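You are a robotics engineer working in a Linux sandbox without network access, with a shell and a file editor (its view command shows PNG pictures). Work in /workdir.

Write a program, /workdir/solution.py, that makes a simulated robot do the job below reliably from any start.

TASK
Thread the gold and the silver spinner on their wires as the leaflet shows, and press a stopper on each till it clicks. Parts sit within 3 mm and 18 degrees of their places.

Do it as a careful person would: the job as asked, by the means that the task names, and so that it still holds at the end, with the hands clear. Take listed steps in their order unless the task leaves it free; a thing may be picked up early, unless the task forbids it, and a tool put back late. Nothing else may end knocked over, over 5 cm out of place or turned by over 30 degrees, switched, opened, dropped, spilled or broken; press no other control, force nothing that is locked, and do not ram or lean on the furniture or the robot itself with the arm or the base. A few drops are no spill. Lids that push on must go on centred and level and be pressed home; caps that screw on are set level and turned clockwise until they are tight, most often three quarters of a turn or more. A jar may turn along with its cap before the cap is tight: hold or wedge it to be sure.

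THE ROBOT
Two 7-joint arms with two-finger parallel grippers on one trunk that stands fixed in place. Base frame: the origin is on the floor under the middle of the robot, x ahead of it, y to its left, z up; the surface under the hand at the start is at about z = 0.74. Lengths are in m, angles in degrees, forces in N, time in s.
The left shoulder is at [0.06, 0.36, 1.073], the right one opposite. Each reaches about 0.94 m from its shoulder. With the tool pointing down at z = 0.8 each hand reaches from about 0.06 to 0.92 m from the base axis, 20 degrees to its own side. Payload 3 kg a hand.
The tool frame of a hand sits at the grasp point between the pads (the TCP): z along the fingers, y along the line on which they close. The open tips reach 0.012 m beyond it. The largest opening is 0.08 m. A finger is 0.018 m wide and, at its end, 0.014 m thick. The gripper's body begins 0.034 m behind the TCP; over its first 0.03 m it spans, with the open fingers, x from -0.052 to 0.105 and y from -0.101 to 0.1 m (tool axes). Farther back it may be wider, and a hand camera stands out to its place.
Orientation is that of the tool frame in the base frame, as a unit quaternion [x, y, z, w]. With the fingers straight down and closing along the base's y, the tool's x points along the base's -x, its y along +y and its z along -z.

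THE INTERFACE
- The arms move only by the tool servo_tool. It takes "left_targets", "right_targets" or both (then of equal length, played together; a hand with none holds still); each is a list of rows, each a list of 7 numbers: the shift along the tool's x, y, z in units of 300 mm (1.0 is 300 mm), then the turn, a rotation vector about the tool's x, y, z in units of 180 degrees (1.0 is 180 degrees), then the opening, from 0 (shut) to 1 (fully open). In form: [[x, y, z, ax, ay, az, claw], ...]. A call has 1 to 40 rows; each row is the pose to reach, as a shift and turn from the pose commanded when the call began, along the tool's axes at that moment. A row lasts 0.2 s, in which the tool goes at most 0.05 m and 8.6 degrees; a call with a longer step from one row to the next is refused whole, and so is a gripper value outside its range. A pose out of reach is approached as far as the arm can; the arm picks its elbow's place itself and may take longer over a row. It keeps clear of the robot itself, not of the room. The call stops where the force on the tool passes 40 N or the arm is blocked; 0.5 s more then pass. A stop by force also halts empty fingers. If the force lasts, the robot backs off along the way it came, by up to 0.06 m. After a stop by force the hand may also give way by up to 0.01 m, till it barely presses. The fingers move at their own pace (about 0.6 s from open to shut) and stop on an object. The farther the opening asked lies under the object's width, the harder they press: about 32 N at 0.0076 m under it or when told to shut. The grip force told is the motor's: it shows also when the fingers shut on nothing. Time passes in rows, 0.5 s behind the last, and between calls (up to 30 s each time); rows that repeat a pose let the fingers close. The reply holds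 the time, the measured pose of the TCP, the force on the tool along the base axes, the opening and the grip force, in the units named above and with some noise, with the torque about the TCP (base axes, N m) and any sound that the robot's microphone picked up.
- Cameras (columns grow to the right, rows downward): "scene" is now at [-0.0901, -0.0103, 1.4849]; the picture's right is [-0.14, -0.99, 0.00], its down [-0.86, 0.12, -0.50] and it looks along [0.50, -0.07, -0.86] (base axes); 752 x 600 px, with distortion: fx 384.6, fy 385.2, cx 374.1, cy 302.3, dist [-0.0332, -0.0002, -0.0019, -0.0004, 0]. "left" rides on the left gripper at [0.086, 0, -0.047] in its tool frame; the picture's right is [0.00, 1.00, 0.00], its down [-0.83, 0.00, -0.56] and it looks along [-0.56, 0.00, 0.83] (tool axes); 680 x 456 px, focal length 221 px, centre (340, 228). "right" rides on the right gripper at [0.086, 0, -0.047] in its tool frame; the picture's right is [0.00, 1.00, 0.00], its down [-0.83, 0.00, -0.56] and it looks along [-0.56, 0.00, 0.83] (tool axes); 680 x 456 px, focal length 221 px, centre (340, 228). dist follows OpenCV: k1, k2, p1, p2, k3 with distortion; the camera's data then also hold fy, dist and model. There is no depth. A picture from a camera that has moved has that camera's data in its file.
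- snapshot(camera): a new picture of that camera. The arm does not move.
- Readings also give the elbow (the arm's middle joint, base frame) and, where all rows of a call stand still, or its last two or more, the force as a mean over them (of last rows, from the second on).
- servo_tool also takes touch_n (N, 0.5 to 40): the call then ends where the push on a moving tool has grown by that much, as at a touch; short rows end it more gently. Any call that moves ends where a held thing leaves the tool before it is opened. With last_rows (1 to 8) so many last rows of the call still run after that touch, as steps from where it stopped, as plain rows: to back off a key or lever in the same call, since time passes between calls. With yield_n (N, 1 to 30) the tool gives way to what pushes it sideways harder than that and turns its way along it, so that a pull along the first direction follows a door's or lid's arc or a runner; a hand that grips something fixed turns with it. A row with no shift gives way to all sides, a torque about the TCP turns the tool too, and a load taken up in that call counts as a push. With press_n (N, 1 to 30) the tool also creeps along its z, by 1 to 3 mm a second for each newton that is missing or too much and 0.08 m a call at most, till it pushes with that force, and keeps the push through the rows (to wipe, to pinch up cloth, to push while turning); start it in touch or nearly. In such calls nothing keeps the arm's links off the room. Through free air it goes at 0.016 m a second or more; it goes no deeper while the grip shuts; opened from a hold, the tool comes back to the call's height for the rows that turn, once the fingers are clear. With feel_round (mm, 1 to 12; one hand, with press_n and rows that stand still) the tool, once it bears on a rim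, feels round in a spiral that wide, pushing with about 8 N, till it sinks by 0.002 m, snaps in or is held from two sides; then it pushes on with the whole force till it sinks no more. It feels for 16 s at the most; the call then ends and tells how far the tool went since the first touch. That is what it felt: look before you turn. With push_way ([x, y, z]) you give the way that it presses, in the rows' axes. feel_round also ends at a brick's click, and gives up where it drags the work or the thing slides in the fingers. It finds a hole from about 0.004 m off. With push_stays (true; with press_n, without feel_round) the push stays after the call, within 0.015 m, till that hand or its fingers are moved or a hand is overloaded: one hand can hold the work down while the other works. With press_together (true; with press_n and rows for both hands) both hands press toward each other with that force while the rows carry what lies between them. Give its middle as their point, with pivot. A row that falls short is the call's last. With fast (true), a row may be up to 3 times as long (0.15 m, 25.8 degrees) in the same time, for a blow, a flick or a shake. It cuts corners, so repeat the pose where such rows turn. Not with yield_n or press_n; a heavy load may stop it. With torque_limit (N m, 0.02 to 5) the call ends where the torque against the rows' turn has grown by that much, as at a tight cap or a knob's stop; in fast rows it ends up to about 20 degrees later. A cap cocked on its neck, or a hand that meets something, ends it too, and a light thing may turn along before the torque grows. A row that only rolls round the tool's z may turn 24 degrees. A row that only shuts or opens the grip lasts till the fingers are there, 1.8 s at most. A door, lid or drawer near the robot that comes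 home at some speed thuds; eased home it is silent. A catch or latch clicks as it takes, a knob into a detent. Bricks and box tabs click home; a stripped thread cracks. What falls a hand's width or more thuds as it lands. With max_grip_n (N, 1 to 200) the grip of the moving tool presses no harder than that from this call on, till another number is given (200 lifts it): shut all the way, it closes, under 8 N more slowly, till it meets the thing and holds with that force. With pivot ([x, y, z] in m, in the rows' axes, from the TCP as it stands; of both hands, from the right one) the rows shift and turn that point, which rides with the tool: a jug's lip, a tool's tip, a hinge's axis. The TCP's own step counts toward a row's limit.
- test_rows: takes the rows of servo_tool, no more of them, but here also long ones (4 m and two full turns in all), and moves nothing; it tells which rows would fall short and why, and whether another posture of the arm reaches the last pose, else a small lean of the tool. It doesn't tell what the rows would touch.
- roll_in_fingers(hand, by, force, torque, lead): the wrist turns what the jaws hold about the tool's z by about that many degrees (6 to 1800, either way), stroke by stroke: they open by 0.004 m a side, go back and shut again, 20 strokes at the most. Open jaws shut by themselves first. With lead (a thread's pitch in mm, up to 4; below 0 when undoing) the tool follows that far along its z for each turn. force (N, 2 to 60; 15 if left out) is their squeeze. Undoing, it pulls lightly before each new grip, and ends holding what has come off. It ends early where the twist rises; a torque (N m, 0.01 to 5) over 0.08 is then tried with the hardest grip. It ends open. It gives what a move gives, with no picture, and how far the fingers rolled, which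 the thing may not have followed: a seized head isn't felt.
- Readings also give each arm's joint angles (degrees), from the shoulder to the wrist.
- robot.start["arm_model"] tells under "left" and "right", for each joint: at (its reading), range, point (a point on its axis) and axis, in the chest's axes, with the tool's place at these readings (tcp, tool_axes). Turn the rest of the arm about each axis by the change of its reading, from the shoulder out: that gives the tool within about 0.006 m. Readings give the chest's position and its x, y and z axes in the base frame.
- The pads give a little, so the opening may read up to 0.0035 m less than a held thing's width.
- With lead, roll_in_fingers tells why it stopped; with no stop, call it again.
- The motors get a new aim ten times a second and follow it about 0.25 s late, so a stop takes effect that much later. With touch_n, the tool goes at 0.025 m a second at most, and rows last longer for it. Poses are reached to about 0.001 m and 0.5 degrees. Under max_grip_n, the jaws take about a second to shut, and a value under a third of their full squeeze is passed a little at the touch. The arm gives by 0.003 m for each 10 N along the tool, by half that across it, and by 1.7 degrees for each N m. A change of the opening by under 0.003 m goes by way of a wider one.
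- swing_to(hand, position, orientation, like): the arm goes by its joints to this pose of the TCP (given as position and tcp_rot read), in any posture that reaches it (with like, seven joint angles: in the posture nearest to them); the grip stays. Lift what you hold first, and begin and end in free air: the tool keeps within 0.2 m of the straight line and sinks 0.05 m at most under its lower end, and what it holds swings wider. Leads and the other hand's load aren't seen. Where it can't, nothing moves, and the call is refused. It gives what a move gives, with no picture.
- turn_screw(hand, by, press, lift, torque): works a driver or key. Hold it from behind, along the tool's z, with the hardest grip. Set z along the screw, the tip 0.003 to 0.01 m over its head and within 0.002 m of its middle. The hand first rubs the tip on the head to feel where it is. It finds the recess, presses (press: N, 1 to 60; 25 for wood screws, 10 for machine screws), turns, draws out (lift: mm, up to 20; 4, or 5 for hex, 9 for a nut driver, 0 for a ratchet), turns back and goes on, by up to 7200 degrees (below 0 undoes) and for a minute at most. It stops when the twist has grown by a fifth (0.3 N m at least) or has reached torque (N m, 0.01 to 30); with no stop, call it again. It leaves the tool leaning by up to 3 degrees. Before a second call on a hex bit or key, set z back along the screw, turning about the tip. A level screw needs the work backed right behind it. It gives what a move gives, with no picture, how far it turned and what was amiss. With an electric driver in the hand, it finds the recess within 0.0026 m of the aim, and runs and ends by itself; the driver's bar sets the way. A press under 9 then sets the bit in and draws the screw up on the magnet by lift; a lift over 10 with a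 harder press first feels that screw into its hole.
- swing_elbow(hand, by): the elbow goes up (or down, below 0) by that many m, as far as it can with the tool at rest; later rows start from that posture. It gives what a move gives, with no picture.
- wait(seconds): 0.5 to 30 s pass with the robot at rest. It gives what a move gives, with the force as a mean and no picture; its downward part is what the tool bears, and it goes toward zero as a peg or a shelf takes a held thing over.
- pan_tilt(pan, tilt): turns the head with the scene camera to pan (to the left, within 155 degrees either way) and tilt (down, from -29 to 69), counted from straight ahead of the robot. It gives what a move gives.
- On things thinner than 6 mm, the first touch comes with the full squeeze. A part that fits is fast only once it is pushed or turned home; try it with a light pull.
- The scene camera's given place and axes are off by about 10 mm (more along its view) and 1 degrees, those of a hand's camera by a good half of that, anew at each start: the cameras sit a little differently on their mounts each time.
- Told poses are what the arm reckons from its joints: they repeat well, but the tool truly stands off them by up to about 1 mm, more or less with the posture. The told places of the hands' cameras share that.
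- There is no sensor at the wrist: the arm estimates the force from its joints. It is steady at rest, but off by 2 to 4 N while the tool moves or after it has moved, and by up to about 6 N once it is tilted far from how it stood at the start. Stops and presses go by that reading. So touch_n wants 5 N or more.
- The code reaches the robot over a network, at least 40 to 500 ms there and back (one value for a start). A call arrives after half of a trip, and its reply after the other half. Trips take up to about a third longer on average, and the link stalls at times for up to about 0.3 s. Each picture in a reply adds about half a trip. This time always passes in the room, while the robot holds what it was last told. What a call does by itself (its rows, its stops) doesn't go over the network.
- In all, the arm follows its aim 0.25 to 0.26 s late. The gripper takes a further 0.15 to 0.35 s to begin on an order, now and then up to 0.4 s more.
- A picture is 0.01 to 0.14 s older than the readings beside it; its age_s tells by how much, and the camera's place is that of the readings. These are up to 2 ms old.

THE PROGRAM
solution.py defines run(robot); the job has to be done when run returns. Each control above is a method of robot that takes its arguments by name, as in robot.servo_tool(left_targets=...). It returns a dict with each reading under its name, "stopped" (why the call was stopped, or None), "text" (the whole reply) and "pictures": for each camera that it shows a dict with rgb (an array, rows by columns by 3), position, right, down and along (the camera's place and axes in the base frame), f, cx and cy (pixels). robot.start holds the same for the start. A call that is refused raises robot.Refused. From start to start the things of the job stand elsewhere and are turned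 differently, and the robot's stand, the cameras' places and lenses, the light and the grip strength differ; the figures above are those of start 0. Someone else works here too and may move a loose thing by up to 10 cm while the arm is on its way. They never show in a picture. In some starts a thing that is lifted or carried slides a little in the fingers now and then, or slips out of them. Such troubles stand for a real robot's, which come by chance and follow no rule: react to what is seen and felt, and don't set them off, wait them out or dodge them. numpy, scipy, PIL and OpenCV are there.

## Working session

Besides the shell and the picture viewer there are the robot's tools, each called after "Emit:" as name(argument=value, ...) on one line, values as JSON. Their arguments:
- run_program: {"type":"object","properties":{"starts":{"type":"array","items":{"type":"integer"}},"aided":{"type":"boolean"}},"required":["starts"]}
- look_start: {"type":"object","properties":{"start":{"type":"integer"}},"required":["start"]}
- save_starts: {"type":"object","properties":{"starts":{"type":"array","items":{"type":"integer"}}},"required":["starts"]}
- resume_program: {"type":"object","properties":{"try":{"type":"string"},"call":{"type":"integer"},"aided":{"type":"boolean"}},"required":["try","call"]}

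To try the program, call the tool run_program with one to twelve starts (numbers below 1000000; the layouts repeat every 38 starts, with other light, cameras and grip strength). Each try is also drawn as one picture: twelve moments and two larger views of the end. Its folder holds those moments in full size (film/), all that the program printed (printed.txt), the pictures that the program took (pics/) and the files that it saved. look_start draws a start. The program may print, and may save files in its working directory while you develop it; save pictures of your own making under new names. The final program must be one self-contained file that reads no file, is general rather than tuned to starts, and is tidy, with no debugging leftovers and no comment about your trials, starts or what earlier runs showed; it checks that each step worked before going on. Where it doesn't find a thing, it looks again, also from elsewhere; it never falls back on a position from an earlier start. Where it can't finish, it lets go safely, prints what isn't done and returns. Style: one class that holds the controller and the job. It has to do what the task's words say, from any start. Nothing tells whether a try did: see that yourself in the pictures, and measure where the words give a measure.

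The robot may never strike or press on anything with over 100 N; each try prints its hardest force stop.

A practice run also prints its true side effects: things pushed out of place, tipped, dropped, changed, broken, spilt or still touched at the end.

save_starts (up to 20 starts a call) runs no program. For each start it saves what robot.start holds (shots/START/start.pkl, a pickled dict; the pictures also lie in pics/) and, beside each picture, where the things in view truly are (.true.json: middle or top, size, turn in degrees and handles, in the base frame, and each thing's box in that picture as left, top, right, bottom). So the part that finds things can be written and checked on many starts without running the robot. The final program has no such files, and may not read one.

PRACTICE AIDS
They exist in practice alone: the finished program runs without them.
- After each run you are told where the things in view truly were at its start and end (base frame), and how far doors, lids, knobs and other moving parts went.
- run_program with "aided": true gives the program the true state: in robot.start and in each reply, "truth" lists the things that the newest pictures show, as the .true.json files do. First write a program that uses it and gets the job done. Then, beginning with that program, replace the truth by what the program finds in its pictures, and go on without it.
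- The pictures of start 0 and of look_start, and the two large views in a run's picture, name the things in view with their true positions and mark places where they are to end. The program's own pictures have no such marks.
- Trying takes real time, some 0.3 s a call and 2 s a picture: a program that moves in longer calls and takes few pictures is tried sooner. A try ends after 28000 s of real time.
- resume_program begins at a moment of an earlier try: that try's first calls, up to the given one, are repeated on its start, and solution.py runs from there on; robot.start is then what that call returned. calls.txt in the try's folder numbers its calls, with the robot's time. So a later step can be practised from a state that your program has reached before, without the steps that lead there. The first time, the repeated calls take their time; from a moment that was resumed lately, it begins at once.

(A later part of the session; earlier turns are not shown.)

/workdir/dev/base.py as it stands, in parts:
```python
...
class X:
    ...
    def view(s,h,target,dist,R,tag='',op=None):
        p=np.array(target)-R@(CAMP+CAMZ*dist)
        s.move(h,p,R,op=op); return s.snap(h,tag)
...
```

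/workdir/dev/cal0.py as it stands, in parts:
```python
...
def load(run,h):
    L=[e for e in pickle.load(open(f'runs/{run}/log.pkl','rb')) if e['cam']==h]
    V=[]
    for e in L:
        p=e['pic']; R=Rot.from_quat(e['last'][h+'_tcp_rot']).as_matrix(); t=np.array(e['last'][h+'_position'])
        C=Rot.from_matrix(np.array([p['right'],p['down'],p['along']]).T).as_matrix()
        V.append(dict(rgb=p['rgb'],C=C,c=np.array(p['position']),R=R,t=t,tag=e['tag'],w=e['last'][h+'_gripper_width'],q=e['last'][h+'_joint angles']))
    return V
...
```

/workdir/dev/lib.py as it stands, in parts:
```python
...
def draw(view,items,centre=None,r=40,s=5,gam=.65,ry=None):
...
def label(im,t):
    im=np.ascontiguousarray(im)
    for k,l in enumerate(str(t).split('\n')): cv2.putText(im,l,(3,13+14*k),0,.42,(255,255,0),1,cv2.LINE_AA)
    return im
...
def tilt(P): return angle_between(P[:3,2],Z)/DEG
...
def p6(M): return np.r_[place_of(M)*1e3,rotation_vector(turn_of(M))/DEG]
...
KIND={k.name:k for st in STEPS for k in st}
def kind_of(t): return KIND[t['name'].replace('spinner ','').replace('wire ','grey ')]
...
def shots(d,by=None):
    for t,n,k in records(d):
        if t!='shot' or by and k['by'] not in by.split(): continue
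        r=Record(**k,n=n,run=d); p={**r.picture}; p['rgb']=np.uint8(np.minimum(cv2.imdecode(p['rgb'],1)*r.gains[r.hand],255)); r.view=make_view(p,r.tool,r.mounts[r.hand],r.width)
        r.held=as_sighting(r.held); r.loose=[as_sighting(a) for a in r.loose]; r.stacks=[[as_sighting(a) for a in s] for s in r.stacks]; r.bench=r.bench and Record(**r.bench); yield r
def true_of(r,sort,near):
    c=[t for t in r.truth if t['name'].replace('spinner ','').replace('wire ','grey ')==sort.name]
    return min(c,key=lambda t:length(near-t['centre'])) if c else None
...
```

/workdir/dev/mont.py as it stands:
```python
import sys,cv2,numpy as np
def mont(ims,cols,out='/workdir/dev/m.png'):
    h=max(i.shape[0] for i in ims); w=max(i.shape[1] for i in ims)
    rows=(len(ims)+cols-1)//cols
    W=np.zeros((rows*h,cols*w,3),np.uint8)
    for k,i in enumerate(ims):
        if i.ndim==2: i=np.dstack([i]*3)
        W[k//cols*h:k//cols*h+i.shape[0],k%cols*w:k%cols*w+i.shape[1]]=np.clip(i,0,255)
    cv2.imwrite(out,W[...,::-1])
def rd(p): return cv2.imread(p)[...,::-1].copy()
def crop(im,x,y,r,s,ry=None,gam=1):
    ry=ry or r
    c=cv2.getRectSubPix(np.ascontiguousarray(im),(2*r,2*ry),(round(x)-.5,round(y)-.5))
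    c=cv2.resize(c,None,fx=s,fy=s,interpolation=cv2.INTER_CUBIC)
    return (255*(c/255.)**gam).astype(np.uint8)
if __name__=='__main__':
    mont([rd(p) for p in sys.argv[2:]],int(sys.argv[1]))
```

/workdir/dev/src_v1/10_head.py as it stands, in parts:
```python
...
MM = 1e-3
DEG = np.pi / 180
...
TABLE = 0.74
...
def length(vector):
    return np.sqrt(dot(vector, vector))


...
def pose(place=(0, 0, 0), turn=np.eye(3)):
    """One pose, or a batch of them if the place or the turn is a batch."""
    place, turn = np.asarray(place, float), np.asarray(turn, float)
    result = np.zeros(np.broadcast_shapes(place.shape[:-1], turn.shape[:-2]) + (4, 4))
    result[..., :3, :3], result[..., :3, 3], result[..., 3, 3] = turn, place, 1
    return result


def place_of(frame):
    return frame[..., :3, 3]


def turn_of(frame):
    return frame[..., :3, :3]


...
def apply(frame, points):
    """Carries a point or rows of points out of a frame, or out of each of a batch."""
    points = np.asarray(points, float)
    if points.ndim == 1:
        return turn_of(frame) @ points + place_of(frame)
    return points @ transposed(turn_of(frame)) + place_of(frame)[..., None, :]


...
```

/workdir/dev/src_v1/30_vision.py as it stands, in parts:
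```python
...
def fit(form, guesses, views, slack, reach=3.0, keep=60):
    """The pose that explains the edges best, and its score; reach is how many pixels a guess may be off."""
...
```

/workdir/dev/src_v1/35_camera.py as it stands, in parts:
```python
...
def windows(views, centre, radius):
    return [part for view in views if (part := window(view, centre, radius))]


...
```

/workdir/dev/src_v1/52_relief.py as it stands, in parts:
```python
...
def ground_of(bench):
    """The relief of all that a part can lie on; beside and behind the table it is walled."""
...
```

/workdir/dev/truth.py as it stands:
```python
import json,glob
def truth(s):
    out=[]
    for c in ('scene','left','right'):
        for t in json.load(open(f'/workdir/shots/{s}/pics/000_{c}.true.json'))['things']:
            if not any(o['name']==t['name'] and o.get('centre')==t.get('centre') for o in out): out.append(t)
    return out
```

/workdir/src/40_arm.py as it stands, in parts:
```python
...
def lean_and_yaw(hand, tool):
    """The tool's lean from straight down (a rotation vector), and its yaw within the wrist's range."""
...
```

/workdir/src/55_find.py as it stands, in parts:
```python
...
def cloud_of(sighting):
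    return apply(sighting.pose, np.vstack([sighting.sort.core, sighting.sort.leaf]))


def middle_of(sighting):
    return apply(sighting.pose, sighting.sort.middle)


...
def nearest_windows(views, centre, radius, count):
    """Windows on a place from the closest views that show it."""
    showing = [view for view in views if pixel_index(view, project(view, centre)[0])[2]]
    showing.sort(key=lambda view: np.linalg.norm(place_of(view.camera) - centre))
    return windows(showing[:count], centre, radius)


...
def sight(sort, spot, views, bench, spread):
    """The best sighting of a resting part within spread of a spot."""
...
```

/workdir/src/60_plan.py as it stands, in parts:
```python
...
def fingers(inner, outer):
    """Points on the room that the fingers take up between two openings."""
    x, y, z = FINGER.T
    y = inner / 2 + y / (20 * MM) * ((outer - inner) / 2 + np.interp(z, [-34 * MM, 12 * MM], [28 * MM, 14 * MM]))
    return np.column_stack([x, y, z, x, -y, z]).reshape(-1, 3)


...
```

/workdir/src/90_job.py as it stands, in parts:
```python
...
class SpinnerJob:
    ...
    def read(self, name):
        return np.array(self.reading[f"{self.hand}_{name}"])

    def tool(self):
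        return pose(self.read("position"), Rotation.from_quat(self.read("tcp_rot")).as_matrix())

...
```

```bash
cd /workdir && for s in 13 9 22 7 2; do echo "## $s"; grep -v -E "plan_carry NONE|place_jig|find_parts" runs/019_start$s/out.txt | awk '/observe/{o=$0;next} /plan_carry/{p=$0;next} {if(o)print o; if(p)print p; o="";p=""; print}' | cut -c1-150; done
```

```text
## 13
  36    56 ===== gold blade
  36    56 plan_carry l c4.4(0.6,1.3) p-3>50 w7 o[-3.  9.] 
  38    56 ===== silver blade
  52   102 observe 0.44/0.38 b-0.75 [ 771.7 -123.5  745.6] t42 y-102 TRUE err [-0.3  0.1 -0.5] t40 y-101 
  52   102 plan_carry r c4.2(2.5,0.3) p0>0 w52 o[-1.5  8. ] 
  61   113 creep False 754.0:0/0 753.6:1/0 753.5:2/0 753.5:4/1
  62   119 set_jaws width 27.2 F[ 0.6  2.5 23. ] 
Setback: the right hand didn't arrive (it fell short).
Setback: the right hand didn't arrive (it fell short).
Setback: the right hand didn't arrive (it fell short).
Setback: the right hand didn't arrive (it fell short).
  79   143 ===== silver blade
 116   202 plan_carry l c12.6(5.3,1.1) p40>40 w24 o[3. 9.] 
 117   202    left hand would fall short: row 7, 8, 9, 10 (row 7: joint 7 at its end (1 is at the shoulder); short by 0.005 m and 40.0 degrees; anothe
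 117   202 can_reach NO 
 127   242 observe 0.15/0.15 b-0.02 [867.4 218.1 768.1] t44 y-158 TRUE err [254.9 270.4  19.4] t120 y2 
 119   202 plan_carry l c17.0(5.3,1.4) p-30>-30 w24 o[-4.5  9. ] 
Setback: the silver blade isn't where it was seen.
 138   259 ===== silver blade
 149   273    left hand would fall short: row 7, 8, 9, 10 (row 7: joint 7 at its end (1 is at the shoulder); short by 0.002 m and 67.0 degrees; anothe
 149   273 can_reach NO 
 150   273    left hand would fall short: row 7, 8, 9, 10, 11 (row 7: joint 7 at its end (1 is at the shoulder); short by 0.002 m and 75.0 degrees; an
 150   273 can_reach NO 
 155   281 plan_carry l c2.8(0.6,0.8) p-13>30 w7 o[-1.5  8. ] 
Setback: the silver blade isn't where it was seen.
 162   292 ===== silver blade
 169   297    left hand would fall short: row 6, 7, 8 (row 6: joint 7 at its end (1 is at the shoulder); short by 0.001 m and 33.0 degrees; another po
 169   297 can_reach NO 
 184   320 observe 0.38/0.45 b1.38 [575.  -61.6 749.7] t120 y2 TRUE err [ 0.6  0.3 -1.2] t120 y2 
 184   320 plan_carry l c1.1(0.2,0.1) p0>0 w52 o[-0.  7.] 
 194   334 creep False 754.5:0/0 754.6:-0/1 754.1:1/0 754.1:3/1 753.8:4/1
 195   335 set_jaws width 50.2 F[ 1.1 -0.2  6.2] 
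 203   348 END cpu 184 [0, 0]
## 9
  36    56 ===== gold blade
  36    56 plan_carry l c11.7(7.9,1.1) p-10>30 w7 o[-3.  9.] 
  38    56    left hand would fall short: row 11 (row 11: the arm is stretched; short by 0.013 m and 277.0 degrees; another posture of the arm reaches
  38    56 can_reach NO 
  38    56 plan_carry l c12.3(7.9,1.8) p-10>30 w7 o[-3.  9.] 
  40    56    left hand would fall short: row 11, 12, 13, 14 (row 11: the arm is stretched; short by 0.01 m and 249.0 degrees; another posture of the 
  40    56 can_reach NO 
  56    98 observe 0.48/0.27 b1.87 [734.2  -5.6 745.2] t41 y12 TRUE err [ 0.5 -0.5 -1.1] t40 y12 
  58    98 plan_carry l c4.3(0.9,0.1) p0>0 w9 o[-4.5  8. ] 
  64   107 set_jaws width 7.0 F[ 0.5  0.2 -0.6] 
  72   120 ===== gold blade
  83   130 observe 0.62/0.42 b0.97 [535.9 -11.3 745.4] t41 y6 TRUE err [ 0.6 -0.4 -1. ] t40 y5 
  72   120 plan_carry l c3.0(0.7,1.5) p-1>40 w7 o[-3.  6.] 
  83   130 ===== silver blade
  96   147 observe 0.40/0.30 b-0.05 [ 672.3 -189.7  745.4] t44 y27 TRUE err [-0.4 -0.  -1.4] t44 y29 
  96   147 plan_carry r c9.7(3.1,0.3) p0>0 w52 o[3. 8.] 
 106   160 creep False 755.6:0/0 754.5:0/1 753.9:2/1 753.7:3/2 753.7:4/2
 107   161 set_jaws width 50.3 F[0.2 0.5 3.1] 
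 115   174 ===== silver blade
 126   186 observe 0.37/0.20 b2.01 [ 546.3 -278.6  745.8] t41 y17 TRUE err [ 1.1  0.3 -0.7] t40 y18 
 115   174 plan_carry r c6.3(1.6,1.3) p5>50 w7 o[-4.5  9. ] 
 126   186 END cpu 106 [0, 0]
## 22
  36    54 ===== gold blade
  48    95 observe 0.58/0.55 b2.24 [794.9 163.2 744.9] t52 y-134 TRUE err [-0.7 -0.3 -1.4] t52 y-133 
  48    95 plan_carry l c3.1(0.7,0.4) p0>0 w24 o[-0.  9.] 
  59   108 creep False 761.6:0/0 761.2:2/2 761.2:2/2 761.2:3/3 761.2:3/3 761.2:5/0
  60   109 set_jaws width 22.0 F[-0.5  0.5  6.9] 
  68   122 ===== gold blade
  79   131 observe 0.62/0.47 b2.02 [536.6 181.  745. ] t42 y-133 TRUE err [-0.  -0.4 -1.1] t40 y-134 
  68   122 plan_carry l c3.1(0.5,1.2) p-3>50 w7 o[-3.  7.] 
  79   131 ===== silver blade
  79   131 plan_carry r c18.6(5.2,7.6) p-22>100 w7 o[6. 9.] 
  83   138 END cpu 84 [0, 0]
## 7
  36    62 ===== gold blade
  48   106 observe 0.37/0.39 b-0.28 [563.7  50.  748.1] t123 y79 TRUE err [-0.4 -2.4 -1.9] t120 y77 
  48   106 plan_carry l c6.8(1.6,0.2) p0>0 w24 o[-0.  9.] 
  56   117 creep False 755.8:0/0 755.5:1/3 755.4:4/2
Setback: the gold blade is not in the fingers.
  58   121 ===== gold blade
  66   129    left hand would fall short: row 7, 8, 9 (row 7: joint 2, 7 at its end (1 is at the shoulder); short by 0.002 m and 31.0 degrees; another
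  66   129 can_reach NO 
  67   129    left hand would fall short: row 6, 7, 8 (row 6: joint 7 at its end (1 is at the shoulder); short by 0.002 m and 62.0 degrees; another po
  67   129 can_reach NO 
  68   129    left hand would fall short: row 6, 7, 8, 9 (row 6: joint 7 at its end (1 is at the shoulder); short by 0.001 m and 49.0 degrees; another
  68   129 can_reach NO 
  69   129    left hand would fall short: row 7, 8, 9, 10 (row 7: joint 2, 7 at its end (1 is at the shoulder); short by 0.002 m and 62.0 degrees; ano
  69   129 can_reach NO 
  70   129    left hand would fall short: row 6, 7, 8 (row 6: joint 7 at its end (1 is at the shoulder); short by 0.001 m and 47.0 degrees; another po
  70   129 can_reach NO 
  71   129    left hand would fall short: row 7, 8, 9 (row 7: joint 7 at its end (1 is at the shoulder); short by 0.001 m and 41.0 degrees; another po
  71   129 can_reach NO 
  72   129    left hand would fall short: row 7, 8, 9 (row 7: joint 2, 7 at its end (1 is at the shoulder); short by 0.002 m and 62.0 degrees; another
  72   129 can_reach NO 
  87   153 observe 0.32/0.30 b-0.41 [564.1  50.6 748.5] t122 y76 TRUE err [ 0.  -1.4 -1.8] t120 y74 
  87   153 plan_carry l c6.8(1.6,0.2) p0>0 w24 o[-0.  9.] 
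  96   166 creep False 755.7:0/0 755.5:1/1 755.5:2/1 755.3:4/2
Setback: the gold blade is not in the fingers.
  98   170 ===== gold blade
 121   202 observe 0.29/0.20 b0.00 [563.5  55.2 737.8] t61 y36 TRUE err [-0.5  2.4 -5.2] t120 y70 
 114   190 plan_carry l c5.0(0.5,0.2) p0>0 w24 o[0. 8.] 
Setback: the gold blade isn't where it was seen.
 125   208 ===== gold blade
 136   220    left hand would fall short: row 7, 8, 9, 10 (row 7: joint 7 at its end (1 is at the shoulder); short by 0.001 m and 39.0 degrees; anothe
 136   220 can_reach NO 
 137   220    left hand would fall short: row 7, 8, 9, 10 (row 7: joint 2, 7 at its end (1 is at the shoulder); short by 0.001 m and 50.0 degrees; ano
 137   220 can_reach NO 
 144   229 plan_carry l c8.8(3.6,0.2) p0>0 w24 o[-0.  9.] 
Setback: the gold blade isn't where it was seen.
 151   245 ===== silver blade
 151   245 plan_carry l c3.4(0.6,0.9) p0>-40 w7 o[3. 8.] 
 153   245 END cpu 107 [0, 0]
## 2
  36    59 ===== gold blade
  59   116 observe 0.46/0.42 b-0.08 [614.  149.1 745.2] t52 y166 TRUE err [-0.2  0.  -1.2] t52 y165 
  59   116 plan_carry l c2.4(0.2,0.1) p0>0 w24 o[0. 9.] 
  68   128 creep False 761.2:0/0 761.2:2/2 761.2:2/2 761.1:5/0
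Setback: the gold blade is not in the fingers.
  70   132 ===== gold blade
  85   152 observe 0.14/0.19 b-0.37 [604.4 125.6 743.4] t38 y-152 TRUE err [-1.1  1.  -7.1] t120 y-145 
  81   146 plan_carry l c8.0(1.2,2.8) p40>-80 w7 o[-4.5  9. ] 
Setback: the gold blade isn't where it was seen.
  89   159 ===== gold blade
  96   168    left hand would fall short: row 6, 7, 8 (row 6: joint 7 at its end (1 is at the shoulder); short by 0.001 m and 26.0 degrees; another po
  96   168 can_reach NO 
  97   168    left hand would fall short: row 6, 7, 8 (row 6: joint 7 at its end (1 is at the shoulder); short by 0.001 m and 42.0 degrees; another po
  97   168 can_reach NO 
  98   168    left hand would fall short: row 7, 8, 9 (row 7: joint 2, 7 at its end (1 is at the shoulder); short by 0.002 m and 28.0 degrees; another
  98   168 can_reach NO 
 101   173 plan_carry l c7.7(2.4,2.8) p38>-80 w7 o[-3.  8.] 
 103   173    left hand would fall short: row 12, 13, 14 (row 12: joint 7 at its end (1 is at the shoulder); short by 0.008 m and 105.0 degrees; anoth
 103   173 can_reach NO 
 103   173 plan_carry l c8.6(0.9,5.1) p-18>100 w7 o[3. 8.] 
 104   173    left hand would fall short: row 7, 8, 9, 10, 11 (row 7: joint 7 at its end (1 is at the shoulder); short by 0.002 m and 106.0 degrees; a
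 104   173 can_reach NO 
 104   173 plan_carry l c9.4(0.9,4.5) p38>-80 w7 o[-4.5  9. ] 
 106   173    left hand would fall short: row 12, 13, 14 (row 12: joint 7 at its end (1 is at the shoulder); short by 0.009 m and 111.0 degrees; anoth
 106   173 can_reach NO 
 110   186 observe 0.14/0.19 b-0.20 [604.5 125.  744.2] t37 y-154 TRUE err [-1.   0.4 -6.6] t120 y-145 
 106   173 plan_carry l c11.0(0.9,6.1) p38>-80 w7 o[-4.5  9. ] 
Setback: the gold blade isn't where it was seen.
 114   193 ===== gold blade
 201   389 observe 0.28/0.23 b-0.33 [603.8 124.4 749.2] t118 y-146 TRUE err [-1.4 -0.  -2.7] t120 y-145 
 191   350 plan_carry l c11.5(4.1,5.9) p42>-80 w7 o[-3.  7.] 
 201   389 ===== silver blade
 218   407 observe 0.53/0.51 b1.79 [ 730.1 -236.2  746.1] t41 y41 TRUE err [ 0.   0.8 -0.3] t40 y41 
 220   407 plan_carry r c1.3(0.3,0.2) p10>10 w24 o[0. 7.] 
 229   419 creep False 755.2:0/0 754.4:1/0 754.4:3/1 754.4:5/2
 230   421 set_jaws width 22.6 F[ 0.1 -0.1  4.3] 
 238   435 ===== silver blade
 249   445 observe 0.68/0.39 b1.79 [ 427.3 -221.4  746.6] t41 y46 TRUE err [ 0.3 -0.3  0.3] t40 y46 
 238   435 plan_carry r c3.5(0.4,1.3) p9>50 w7 o[-3.  8.] 
 249   445 END cpu 194 [0, 0]
```

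```bash
cd /workdir && export OMP_NUM_THREADS=1 && cat > dev/exam0.py <<'EOF'
exec(open('/workdir/dev/lib.py').read())
ims=[]
for a in sys.argv[1:]:
    d,name,n0,n1=a.split(':'); sort=next(k for k in KIND.values() if k.name.startswith(name)); R=[r for r in shots(d,'examine') if int(n0)<=r.n<=int(n1)][-3:]
    t=true_of(R[-1],sort,place_of(R[-1].tool)); c=np.array(t['centre']); b=R[-1].bench; b.ground=ground_of(b)
    V=windows([r.view for r in R],c,sort.extent+20*MM); s=sight(sort,c,V,b,5*MM); print(a,'%.2f'%s.rating,tilt(s.pose),np.arcsin(s.pose[2,1])/DEG,(middle_of(s)-c)*1e3,{k:t[k] for k in t if k not in('box','name')})
    for r in R[1:]: ims.append(label(draw(r.view,[(sort.shape,s.pose)],centre=c,r=60,s=3),r.n))
mont(ims,4)
EOF
python dev/exam0.py 019_start7:gold:0:48 019_start2:gold:72:85 019_start13:silver:170:184 019_start2:gold:0:59; python - <<'EOF'
import pickle
s=pickle.load(open('/workdir/shots/0/start.pkl','rb'))
for h in 'left','right': print(h,[(j['at'],j['range'],j['axis']) for j in s['arm_model'][h]['joints']][::2] if 'joints' in s['arm_model'][h] else s['arm_model'][h])
EOF
```

```text
019_start7:gold:0:48 0.37 122.69392592071007 -11.884022251538461 [-0.38 -2.37 -1.89] {'centre': [0.573, 0.07, 0.747], 'size': [0.035, 0.024, 0.04], 'yaw': 77.0, 'tilt': 120, 'foot_top_z': [0.719, 0.774]}
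019_start2:gold:72:85 0.14 38.206041576670906 -8.363732865632702 [-1.08  0.97 -7.07] {'centre': [0.587, 0.118, 0.747], 'size': [0.035, 0.024, 0.04], 'yaw': -145.0, 'tilt': 120, 'foot_top_z': [0.719, 0.774]}
019_start13:silver:170:184 0.38 120.4087834071566 11.029952022990056 [ 0.63  0.25 -1.24] {'centre': [0.593, -0.056, 0.747], 'size': [0.035, 0.024, 0.04], 'yaw': 2.0, 'tilt': 120, 'foot_top_z': [0.719, 0.774]}
019_start2:gold:0:59 0.45 52.07900920620786 0.5436577386218784 [ 0.03 -0.   -1.47] {'centre': [0.595, 0.154, 0.748], 'size': [0.035, 0.024, 0.04], 'yaw': 165.0, 'tilt': 52, 'foot_top_z': [0.722, 0.774]}
left {'at': [21.18, -6.49, 5.26, 125.45, 0.68, 61.02, 26.1], 'range': [[-164.0, 164.0], [-99.0, 99.0], [-164.0, 164.0], [6.0, 174.0], [-164.0, 164.0], [-33.0, 179.0], [-209.0, 119.0]], 'point': [[0.06, 0.36, 0.0], [0.06, 0.36, 0.0], [0.0267, 0.3729, 0.314], [0.1001, 0.3364, 0.3233], [0.4373, 0.1703, 0.2093], [0.4373, 0.1703, 0.2093], [0.5163, 0.1316, 0.1023]], 'axis': [[0.0, 0.0, -1.0], [0.3612, 0.9325, 0.0], [0.1053, -0.0408, -0.9936], [0.4447, 0.8956, 0.0104], [-0.7857, 0.3845, 0.4847], [0.4395, 0.8982, -0.0001], [0.0002, -0.0001, 1.0]], 'slides': [False, False, False, False, False, False, False], 'tcp': [0.5163, 0.1316, 0.0023], 'tool_axes': [[-1.0, -0.0005, 0.0002], [-0.0005, 1.0, 0.0001], [-0.0002, 0.0001, -1.0]]}
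right {'at': [2.41, -1.2, -0.91, 118.84, -0.03, 62.34, 1.49], 'range': [[-164.0, 164.0], [-99.0, 99.0], [-164.0, 164.0], [6.0, 174.0], [-164.0, 164.0], [-33.0, 179.0], [-209.0, 119.0]], 'point': [[0.06, -0.36, 0.0], [0.06, -0.36, 0.0], [0.0534, -0.3603, 0.3159], [0.1358, -0.3581, 0.3177], [0.5141, -0.3482, 0.2126], [0.5141, -0.3482, 0.2126], [0.6021, -0.3459, 0.1056]], 'axis': [[0.0, 0.0, 1.0], [-0.042, 0.9991, 0.0], [-0.021, -0.0009, 0.9998], [-0.0261, 0.9997, 0.0003], [0.8856, 0.0233, -0.4639], [-0.0264, 0.9997, -0.0002], [0.0003, -0.0002, -1.0]], 'slides': [False, False, False, False, False, False, False], 'tcp': [0.6022, -0.3459, 0.0056], 'tool_axes': [[-1.0, -0.0005, -0.0003], [-0.0005, 1.0, -0.0002], [0.0003, -0.0002, -1.0]]}
```

View /workdir/dev/m.png

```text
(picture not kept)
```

```bash
cd /workdir && export OMP_NUM_THREADS=1 && cat > dev/bias0.py <<'EOF'
exec(open('/workdir/dev/lib.py').read())
for d in sys.argv[1:]:
    R=list(shots(d,'examine')); E={}
    for k in range(0,len(R)-2):
        g=R[k:k+3]
        if not (g[0].tool[2,3]>g[1].tool[2,3]>g[2].tool[2,3]): continue
        r=g[2]
        for t in r.truth:
            c=np.array(t['centre'])
            if t['name'].split()[-1]!='bead' or length(c-place_of(r.tool))>.075 or t['tilt']>3 or c[2]>.78: continue
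            sort=kind_of(t); V=nearest_windows([q.view for q in g],c,.025,3)
            if len(V)<3: continue
            c[2]=min((TABLE+h+sort.half for h in (0,.009,.015)),key=lambda z:abs(z-c[2]))
            P,q=fit(sort.shape,pose(c),V,[.01,.01,.01,0,0,0],reach=3)
            if q>.5: E.setdefault(r.hand,[]).append((place_of(P)-c)@turn_of(r.tool)*1e3)
    for h in E: print(d,h,len(E[h]),np.median(E[h],0),np.std(E[h],0),'mount',place_of(r.mounts[h])*1e3)
EOF
python dev/bias0.py 015_start0 015_start1 019_start13 019_start9 019_start22 019_start7 019_start2; grep -h -m2 "joint 2, 7" runs/019_start7/out.txt; sed -n '62,79p' runs/019_start13/calls.txt | cut -c1-160; python - <<'EOF'
exec(open('/workdir/dev/lib.py').read())
for r in shots('019_start13'):
    if 50<r.n<100: print(r.n,r.by,r.hand,place_of(r.tool),'yaw %.0f'%(lean_and_yaw(r.hand,r.tool)[1]/DEG),r.width)
for r in shots('019_start7'):
    if 45<r.n<90: print(r.n,r.by,r.hand,place_of(r.tool),'yaw %.0f'%(lean_and_yaw(r.hand,r.tool)[1]/DEG),r.width)
EOF
```

```text
015_start0 left 3 [-0.43 -0.06  1.79] [0.2  0.28 0.59] mount [ 92.35  -4.08 -56.89]
015_start0 right 6 [-0.08  0.11  1.62] [0.69 0.18 0.93] mount [ 79.73  -0.05 -47.78]
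015_start1 left 5 [-0.67  0.36  1.74] [0.52 0.16 0.77] mount [ 93.55  -2.86 -52.54]
015_start1 right 2 [-1.11  0.56  2.31] [0.41 0.01 0.36] mount [ 86.63  -2.27 -40.5 ]
019_start22 left 1 [ 0.02 -0.72  1.23] [0. 0. 0.] mount [ 89.18  -1.81 -46.12]
  66   129    left hand would fall short: row 7, 8, 9 (row 7: joint 2, 7 at its end (1 is at the shoulder); short by 0.002 m and 31.0 degrees; another posture of th
  69   129    left hand would fall short: row 7, 8, 9, 10 (row 7: joint 2, 7 at its end (1 is at the shoulder); short by 0.002 m and 62.0 degrees; another posture o
62 119.1 s servo_tool
63 121.3 s servo_tool
64 121.4 s snapshot
65 122.8 s servo_tool
66 124.8 s servo_tool
67 126.3 s servo_tool
68 128.5 s servo_tool
69 128.7 s test_rows
70 130.8 s servo_tool
71 132.0 s servo_tool
72 134.2 s servo_tool
73 134.4 s test_rows
74 136.4 s servo_tool
75 137.6 s servo_tool
76 139.8 s servo_tool
77 140.0 s test_rows
78 141.9 s servo_tool
79 143.1 s servo_tool
52 examine right [ 0.77 -0.14  0.77] yaw -10 0.0499
64 one right [ 0.77 -0.14  0.78] yaw -12 0.015
82 survey right [ 0.52 -0.16  1.1 ] yaw -24 0.0797
84 survey right [ 0.52 -0.28  0.96] yaw -24 0.0797
86 survey right [ 0.7  -0.29  0.93] yaw 56 0.0797
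88 survey right [ 0.72 -0.26  0.93] yaw -14 0.0797
90 survey right [ 0.7  -0.11  0.94] yaw 36 0.0797
92 survey right [ 0.72 -0.04  0.93] yaw -24 0.0797
94 survey right [ 0.57 -0.08  0.94] yaw -74 0.0797
96 survey right [ 0.52 -0.08  0.96] yaw -24 0.0797
48 examine left [0.58 0.08 0.77] yaw -90 0.0499
62 look_at left [0.58 0.08 0.9 ] yaw -90 0.0504
65 look_at left [0.58 0.08 0.9 ] yaw 15 0.0504
75 look_at left [0.58 0.08 0.9 ] yaw -150 0.0504
81 examine left [0.58 0.08 0.85] yaw -94 0.0504
84 examine left [0.58 0.08 0.81] yaw -94 0.0504
87 examine left [0.58 0.08 0.77] yaw -94 0.0504
```

View /workdir/runs/019_start13/film.png

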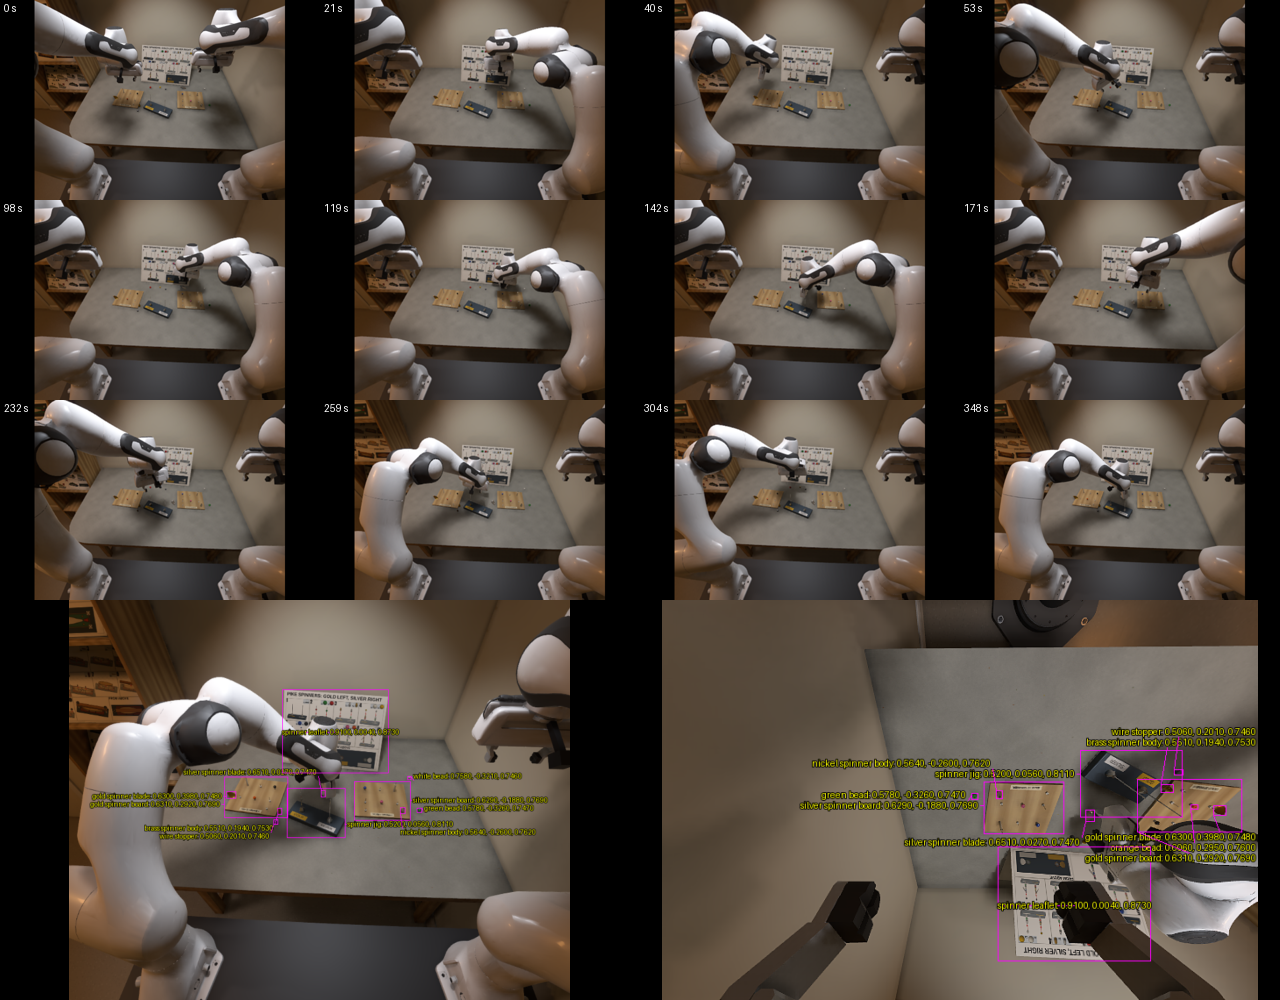

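```bash
cd /workdir && export OMP_NUM_THREADS=1 && python dev/exam0.py 019_start2:gold:72:89 019_start7:gold:115:125 019_start2:gold:190:201 | cut -c1-90; cat > solution.py <<'EOF'
def run(robot):
    print(robot.start['text'][:1500])
EOF
```

```text
019_start2:gold:72:89 0.14 126.94421089218629 -6.5992876870408335 [-0.69  0.97 -6.43] {'ce
019_start7:gold:115:125 0.32 120.82934639306733 -10.968221495483375 [ 0.5  -1.6  -2.04] {'
019_start2:gold:190:201 0.28 117.55911043538143 -9.82656159911558 [-1.42  0.   -2.71] {'ce
```

Emit:
resume_program(try="019_start13", call=66)

```text
start 13: the program ran to its end; ended at 125 s after 0 calls; force stops 0; side effects: spin silver4 is still touched; picture: runs/020_start13/film.png
truly, at the start (base frame, m): spinner jig middle [0.52, 0.056, 0.811], turned -115.0 degrees; red bead middle [0.757, 0.132, 0.747], turned -118.0 degrees; brass spinner body middle [0.551, 0.194, 0.753], turned 121.0 degrees; yellow bead middle [0.763, 0.05, 0.746], turned 104.0 degrees; black bead middle [0.668, 0.227, 0.76], turned 83.0 degrees; gold spinner blade middle [0.63, 0.398, 0.748], turned -126.0 degrees; orange bead middle [0.606, 0.295, 0.76], turned 83.0 degrees; green bead middle [0.578, -0.326, 0.747], turned 106.0 degrees; nickel spinner body middle [0.564, -0.26, 0.762], turned 41.0 degrees; white bead middle [0.758, -0.321, 0.746], turned 51.0 degrees; blue bead middle [0.676, -0.13, 0.76], turned -92.0 degrees; silver spinner blade middle [0.768, -0.143, 0.744], turned -101.0 degrees; pink bead middle [0.604, -0.187, 0.76], turned -92.0 degrees; wire stopper middle [0.506, 0.201, 0.746], turned -180.0 degrees; wire stopper middle [0.742, 0.003, 0.746], turned -60.0 degrees; gold spinner board middle [0.631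, 0.292, 0.769], turned -97.0 degrees
truly, at the end (base frame, m): spinner jig middle [0.52, 0.056, 0.811], turned -115.0 degrees; red bead middle [0.757, 0.132, 0.747], turned -118.0 degrees; brass spinner body middle [0.551, 0.194, 0.753], turned 121.0 degrees; yellow bead middle [0.763, 0.05, 0.746], turned 104.0 degrees; black bead middle [0.668, 0.227, 0.76], turned 83.0 degrees; gold spinner blade middle [0.63, 0.398, 0.748], turned -126.0 degrees; orange bead middle [0.606, 0.295, 0.76], turned 83.0 degrees; green bead middle [0.578, -0.326, 0.747], turned 106.0 degrees; nickel spinner body middle [0.564, -0.26, 0.762], turned 41.0 degrees; white bead middle [0.758, -0.321, 0.746], turned 51.0 degrees; blue bead middle [0.676, -0.13, 0.76], turned -92.0 degrees; silver spinner blade middle [0.648, -0.011, 0.799], turned -99.0 degrees; pink bead middle [0.604, -0.187, 0.76], turned -92.0 degrees; wire stopper middle [0.506, 0.201, 0.746], turned -180.0 degrees; wire stopper middle [0.742, 0.003, 0.746], turned -60.0 degrees; silver spinner board middle [0.629, -0.188, 0.769], turned -92.0 degrees
time_s: 124.8
left_position: [0.3599, 0.3599, 1.1701]
left_tcp_rot: [0.002, 1.0, 0.001, 0.0]
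left_wrist_force: [-0.5, -0.2, 1.2]
left_mean force: [-0.71, -0.07, 1.61]
left_wrist_torque: [0.11, 0.03, 0.07]
left_gripper_width: 0.08
left_finger_force: 0.0
left_joint angles: [0.2, -48.0, -0.1, 145.6, -0.1, 82.4, 0.0]
left_elbow: [-0.1201, 0.361, 1.3458]
right_position: [0.6487, -0.0002, 0.8257]
right_tcp_rot: [0.128, 0.992, -0.002, 0.0]
right_wrist_force: [1.2, 1.1, -1.3]
right_mean force: [0.79, 1.5, -1.32]
right_wrist_torque: [-0.08, -0.06, -0.14]
right_gripper_width: 0.0134
right_finger_force: 40.7
right_joint angles: [26.4, 42.8, 5.9, 92.9, -5.9, 44.7, 49.6]
right_elbow: [0.3028, -0.2301, 1.2492]
right joints allow a turn about the tool's z of: [100.0, -280.0]
chest position: [0.0003, 0.0, 1.073]
chest axes: [[1.0, 0.0, -0.0001], [0.0, 1.0, 0.0001], [0.0001, -0.0001, 1.0]]
head pan, tilt: [2.7, 47.9]
```

View /workdir/dev/m.png

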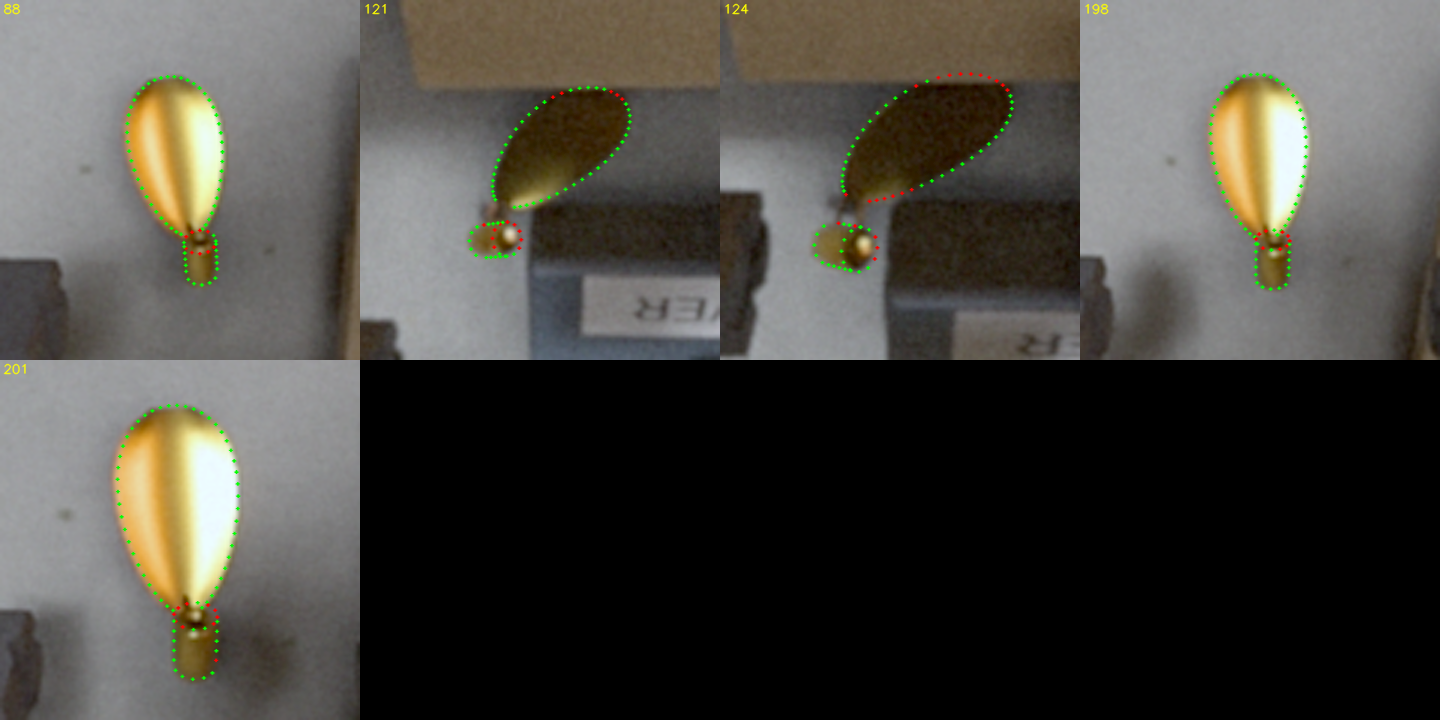

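```bash
cd /workdir && cat > solution.py <<'EOF'
def run(robot):
    print('\n'.join(l for l in robot.start['text'].split('\n') if not l.startswith(('left','chest','head'))), robot.start['stopped'])
EOF
python - <<'EOF'
exec(open('/workdir/dev/lib.py').read())
r=[r for r in shots('019_start13') if r.n==64][0]; print(p6(r.held.pose),p6(r.tool),r.opening); c=apply(r.tool,cloud_of(r.held)); print(c[:,2].min()-r.tool[2,3], apply(r.tool,fingers(0,.03))[:,2].min()-r.tool[2,3])
mont([crop(r.view.rgb,340,170,110,3,80,gam=.65)],1)
EOF
```

```text
[  -1.54   19.84    8.3  -102.29  102.17   39.99] [ 767.6  -144.8   782.6    18.87  178.65    1.62] 0
-0.014551373548966184 -0.012572129738147697
```

Emit:
resume_program(try="019_start13", call=67)

```text
start 13: the program ran to its end; ended at 126 s after 0 calls; force stops 0; side effects: spin silver4 is still touched; picture: runs/021_start13/film.png
truly, at the start (base frame, m): spinner jig middle [0.52, 0.056, 0.811], turned -115.0 degrees; red bead middle [0.757, 0.132, 0.747], turned -118.0 degrees; brass spinner body middle [0.551, 0.194, 0.753], turned 121.0 degrees; yellow bead middle [0.763, 0.05, 0.746], turned 104.0 degrees; black bead middle [0.668, 0.227, 0.76], turned 83.0 degrees; gold spinner blade middle [0.63, 0.398, 0.748], turned -126.0 degrees; orange bead middle [0.606, 0.295, 0.76], turned 83.0 degrees; green bead middle [0.578, -0.326, 0.747], turned 106.0 degrees; nickel spinner body middle [0.564, -0.26, 0.762], turned 41.0 degrees; white bead middle [0.758, -0.321, 0.746], turned 51.0 degrees; blue bead middle [0.676, -0.13, 0.76], turned -92.0 degrees; silver spinner blade middle [0.768, -0.143, 0.744], turned -101.0 degrees; pink bead middle [0.604, -0.187, 0.76], turned -92.0 degrees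; wire stopper middle [0.506, 0.201, 0.746], turned -180.0 degrees; wire stopper middle [0.742, 0.003, 0.746], turned -60.0 degrees; gold spinner board middle [0.631, 0.292, 0.769], turned -97.0 degrees
truly, at the end (base frame, m): spinner jig middle [0.52, 0.056, 0.811], turned -115.0 degrees; red bead middle [0.757, 0.132, 0.747], turned -118.0 degrees; brass spinner body middle [0.551, 0.194, 0.753], turned 121.0 degrees; yellow bead middle [0.763, 0.05, 0.746], turned 104.0 degrees; gold spinner blade middle [0.63, 0.398, 0.748], turned -126.0 degrees; green bead middle [0.578, -0.326, 0.747], turned 106.0 degrees; nickel spinner body middle [0.564, -0.26, 0.762], turned 41.0 degrees; white bead middle [0.758, -0.321, 0.746], turned 51.0 degrees; blue bead middle [0.676, -0.13, 0.76], turned -92.0 degrees; silver spinner blade middle [0.65, -0.008, 0.759], turned -99.0 degrees; wire stopper middle [0.506, 0.201, 0.746], turned -180.0 degrees; silver spinner board middle [0.629, -0.188, 0.769], turned -92.0 degrees; spinner leaflet middle [0.91, 0.004, 0.873], turned -97.0 degrees; gold spinner board middle [0.631, 0.292, 0.769], turned -97.0 degrees
time_s: 126.3
right_position: [0.6514, 0.0033, 0.7842]
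right_tcp_rot: [0.128, 0.992, -0.005, 0.003]
right_wrist_force: [-0.7, 1.7, 15.6]
right_mean force: [-0.76, 1.57, 14.74]
right_wrist_torque: [-0.5, -0.01, 0.02]
right_gripper_width: 0.0134
right_finger_force: 40.7
right_joint angles: [27.3, 48.1, 5.0, 90.3, -6.5, 42.0, 50.2]
right_elbow: [0.3138, -0.2201, 1.2232]
right joints allow a turn about the tool's z of: [100.0, -280.0] None
```

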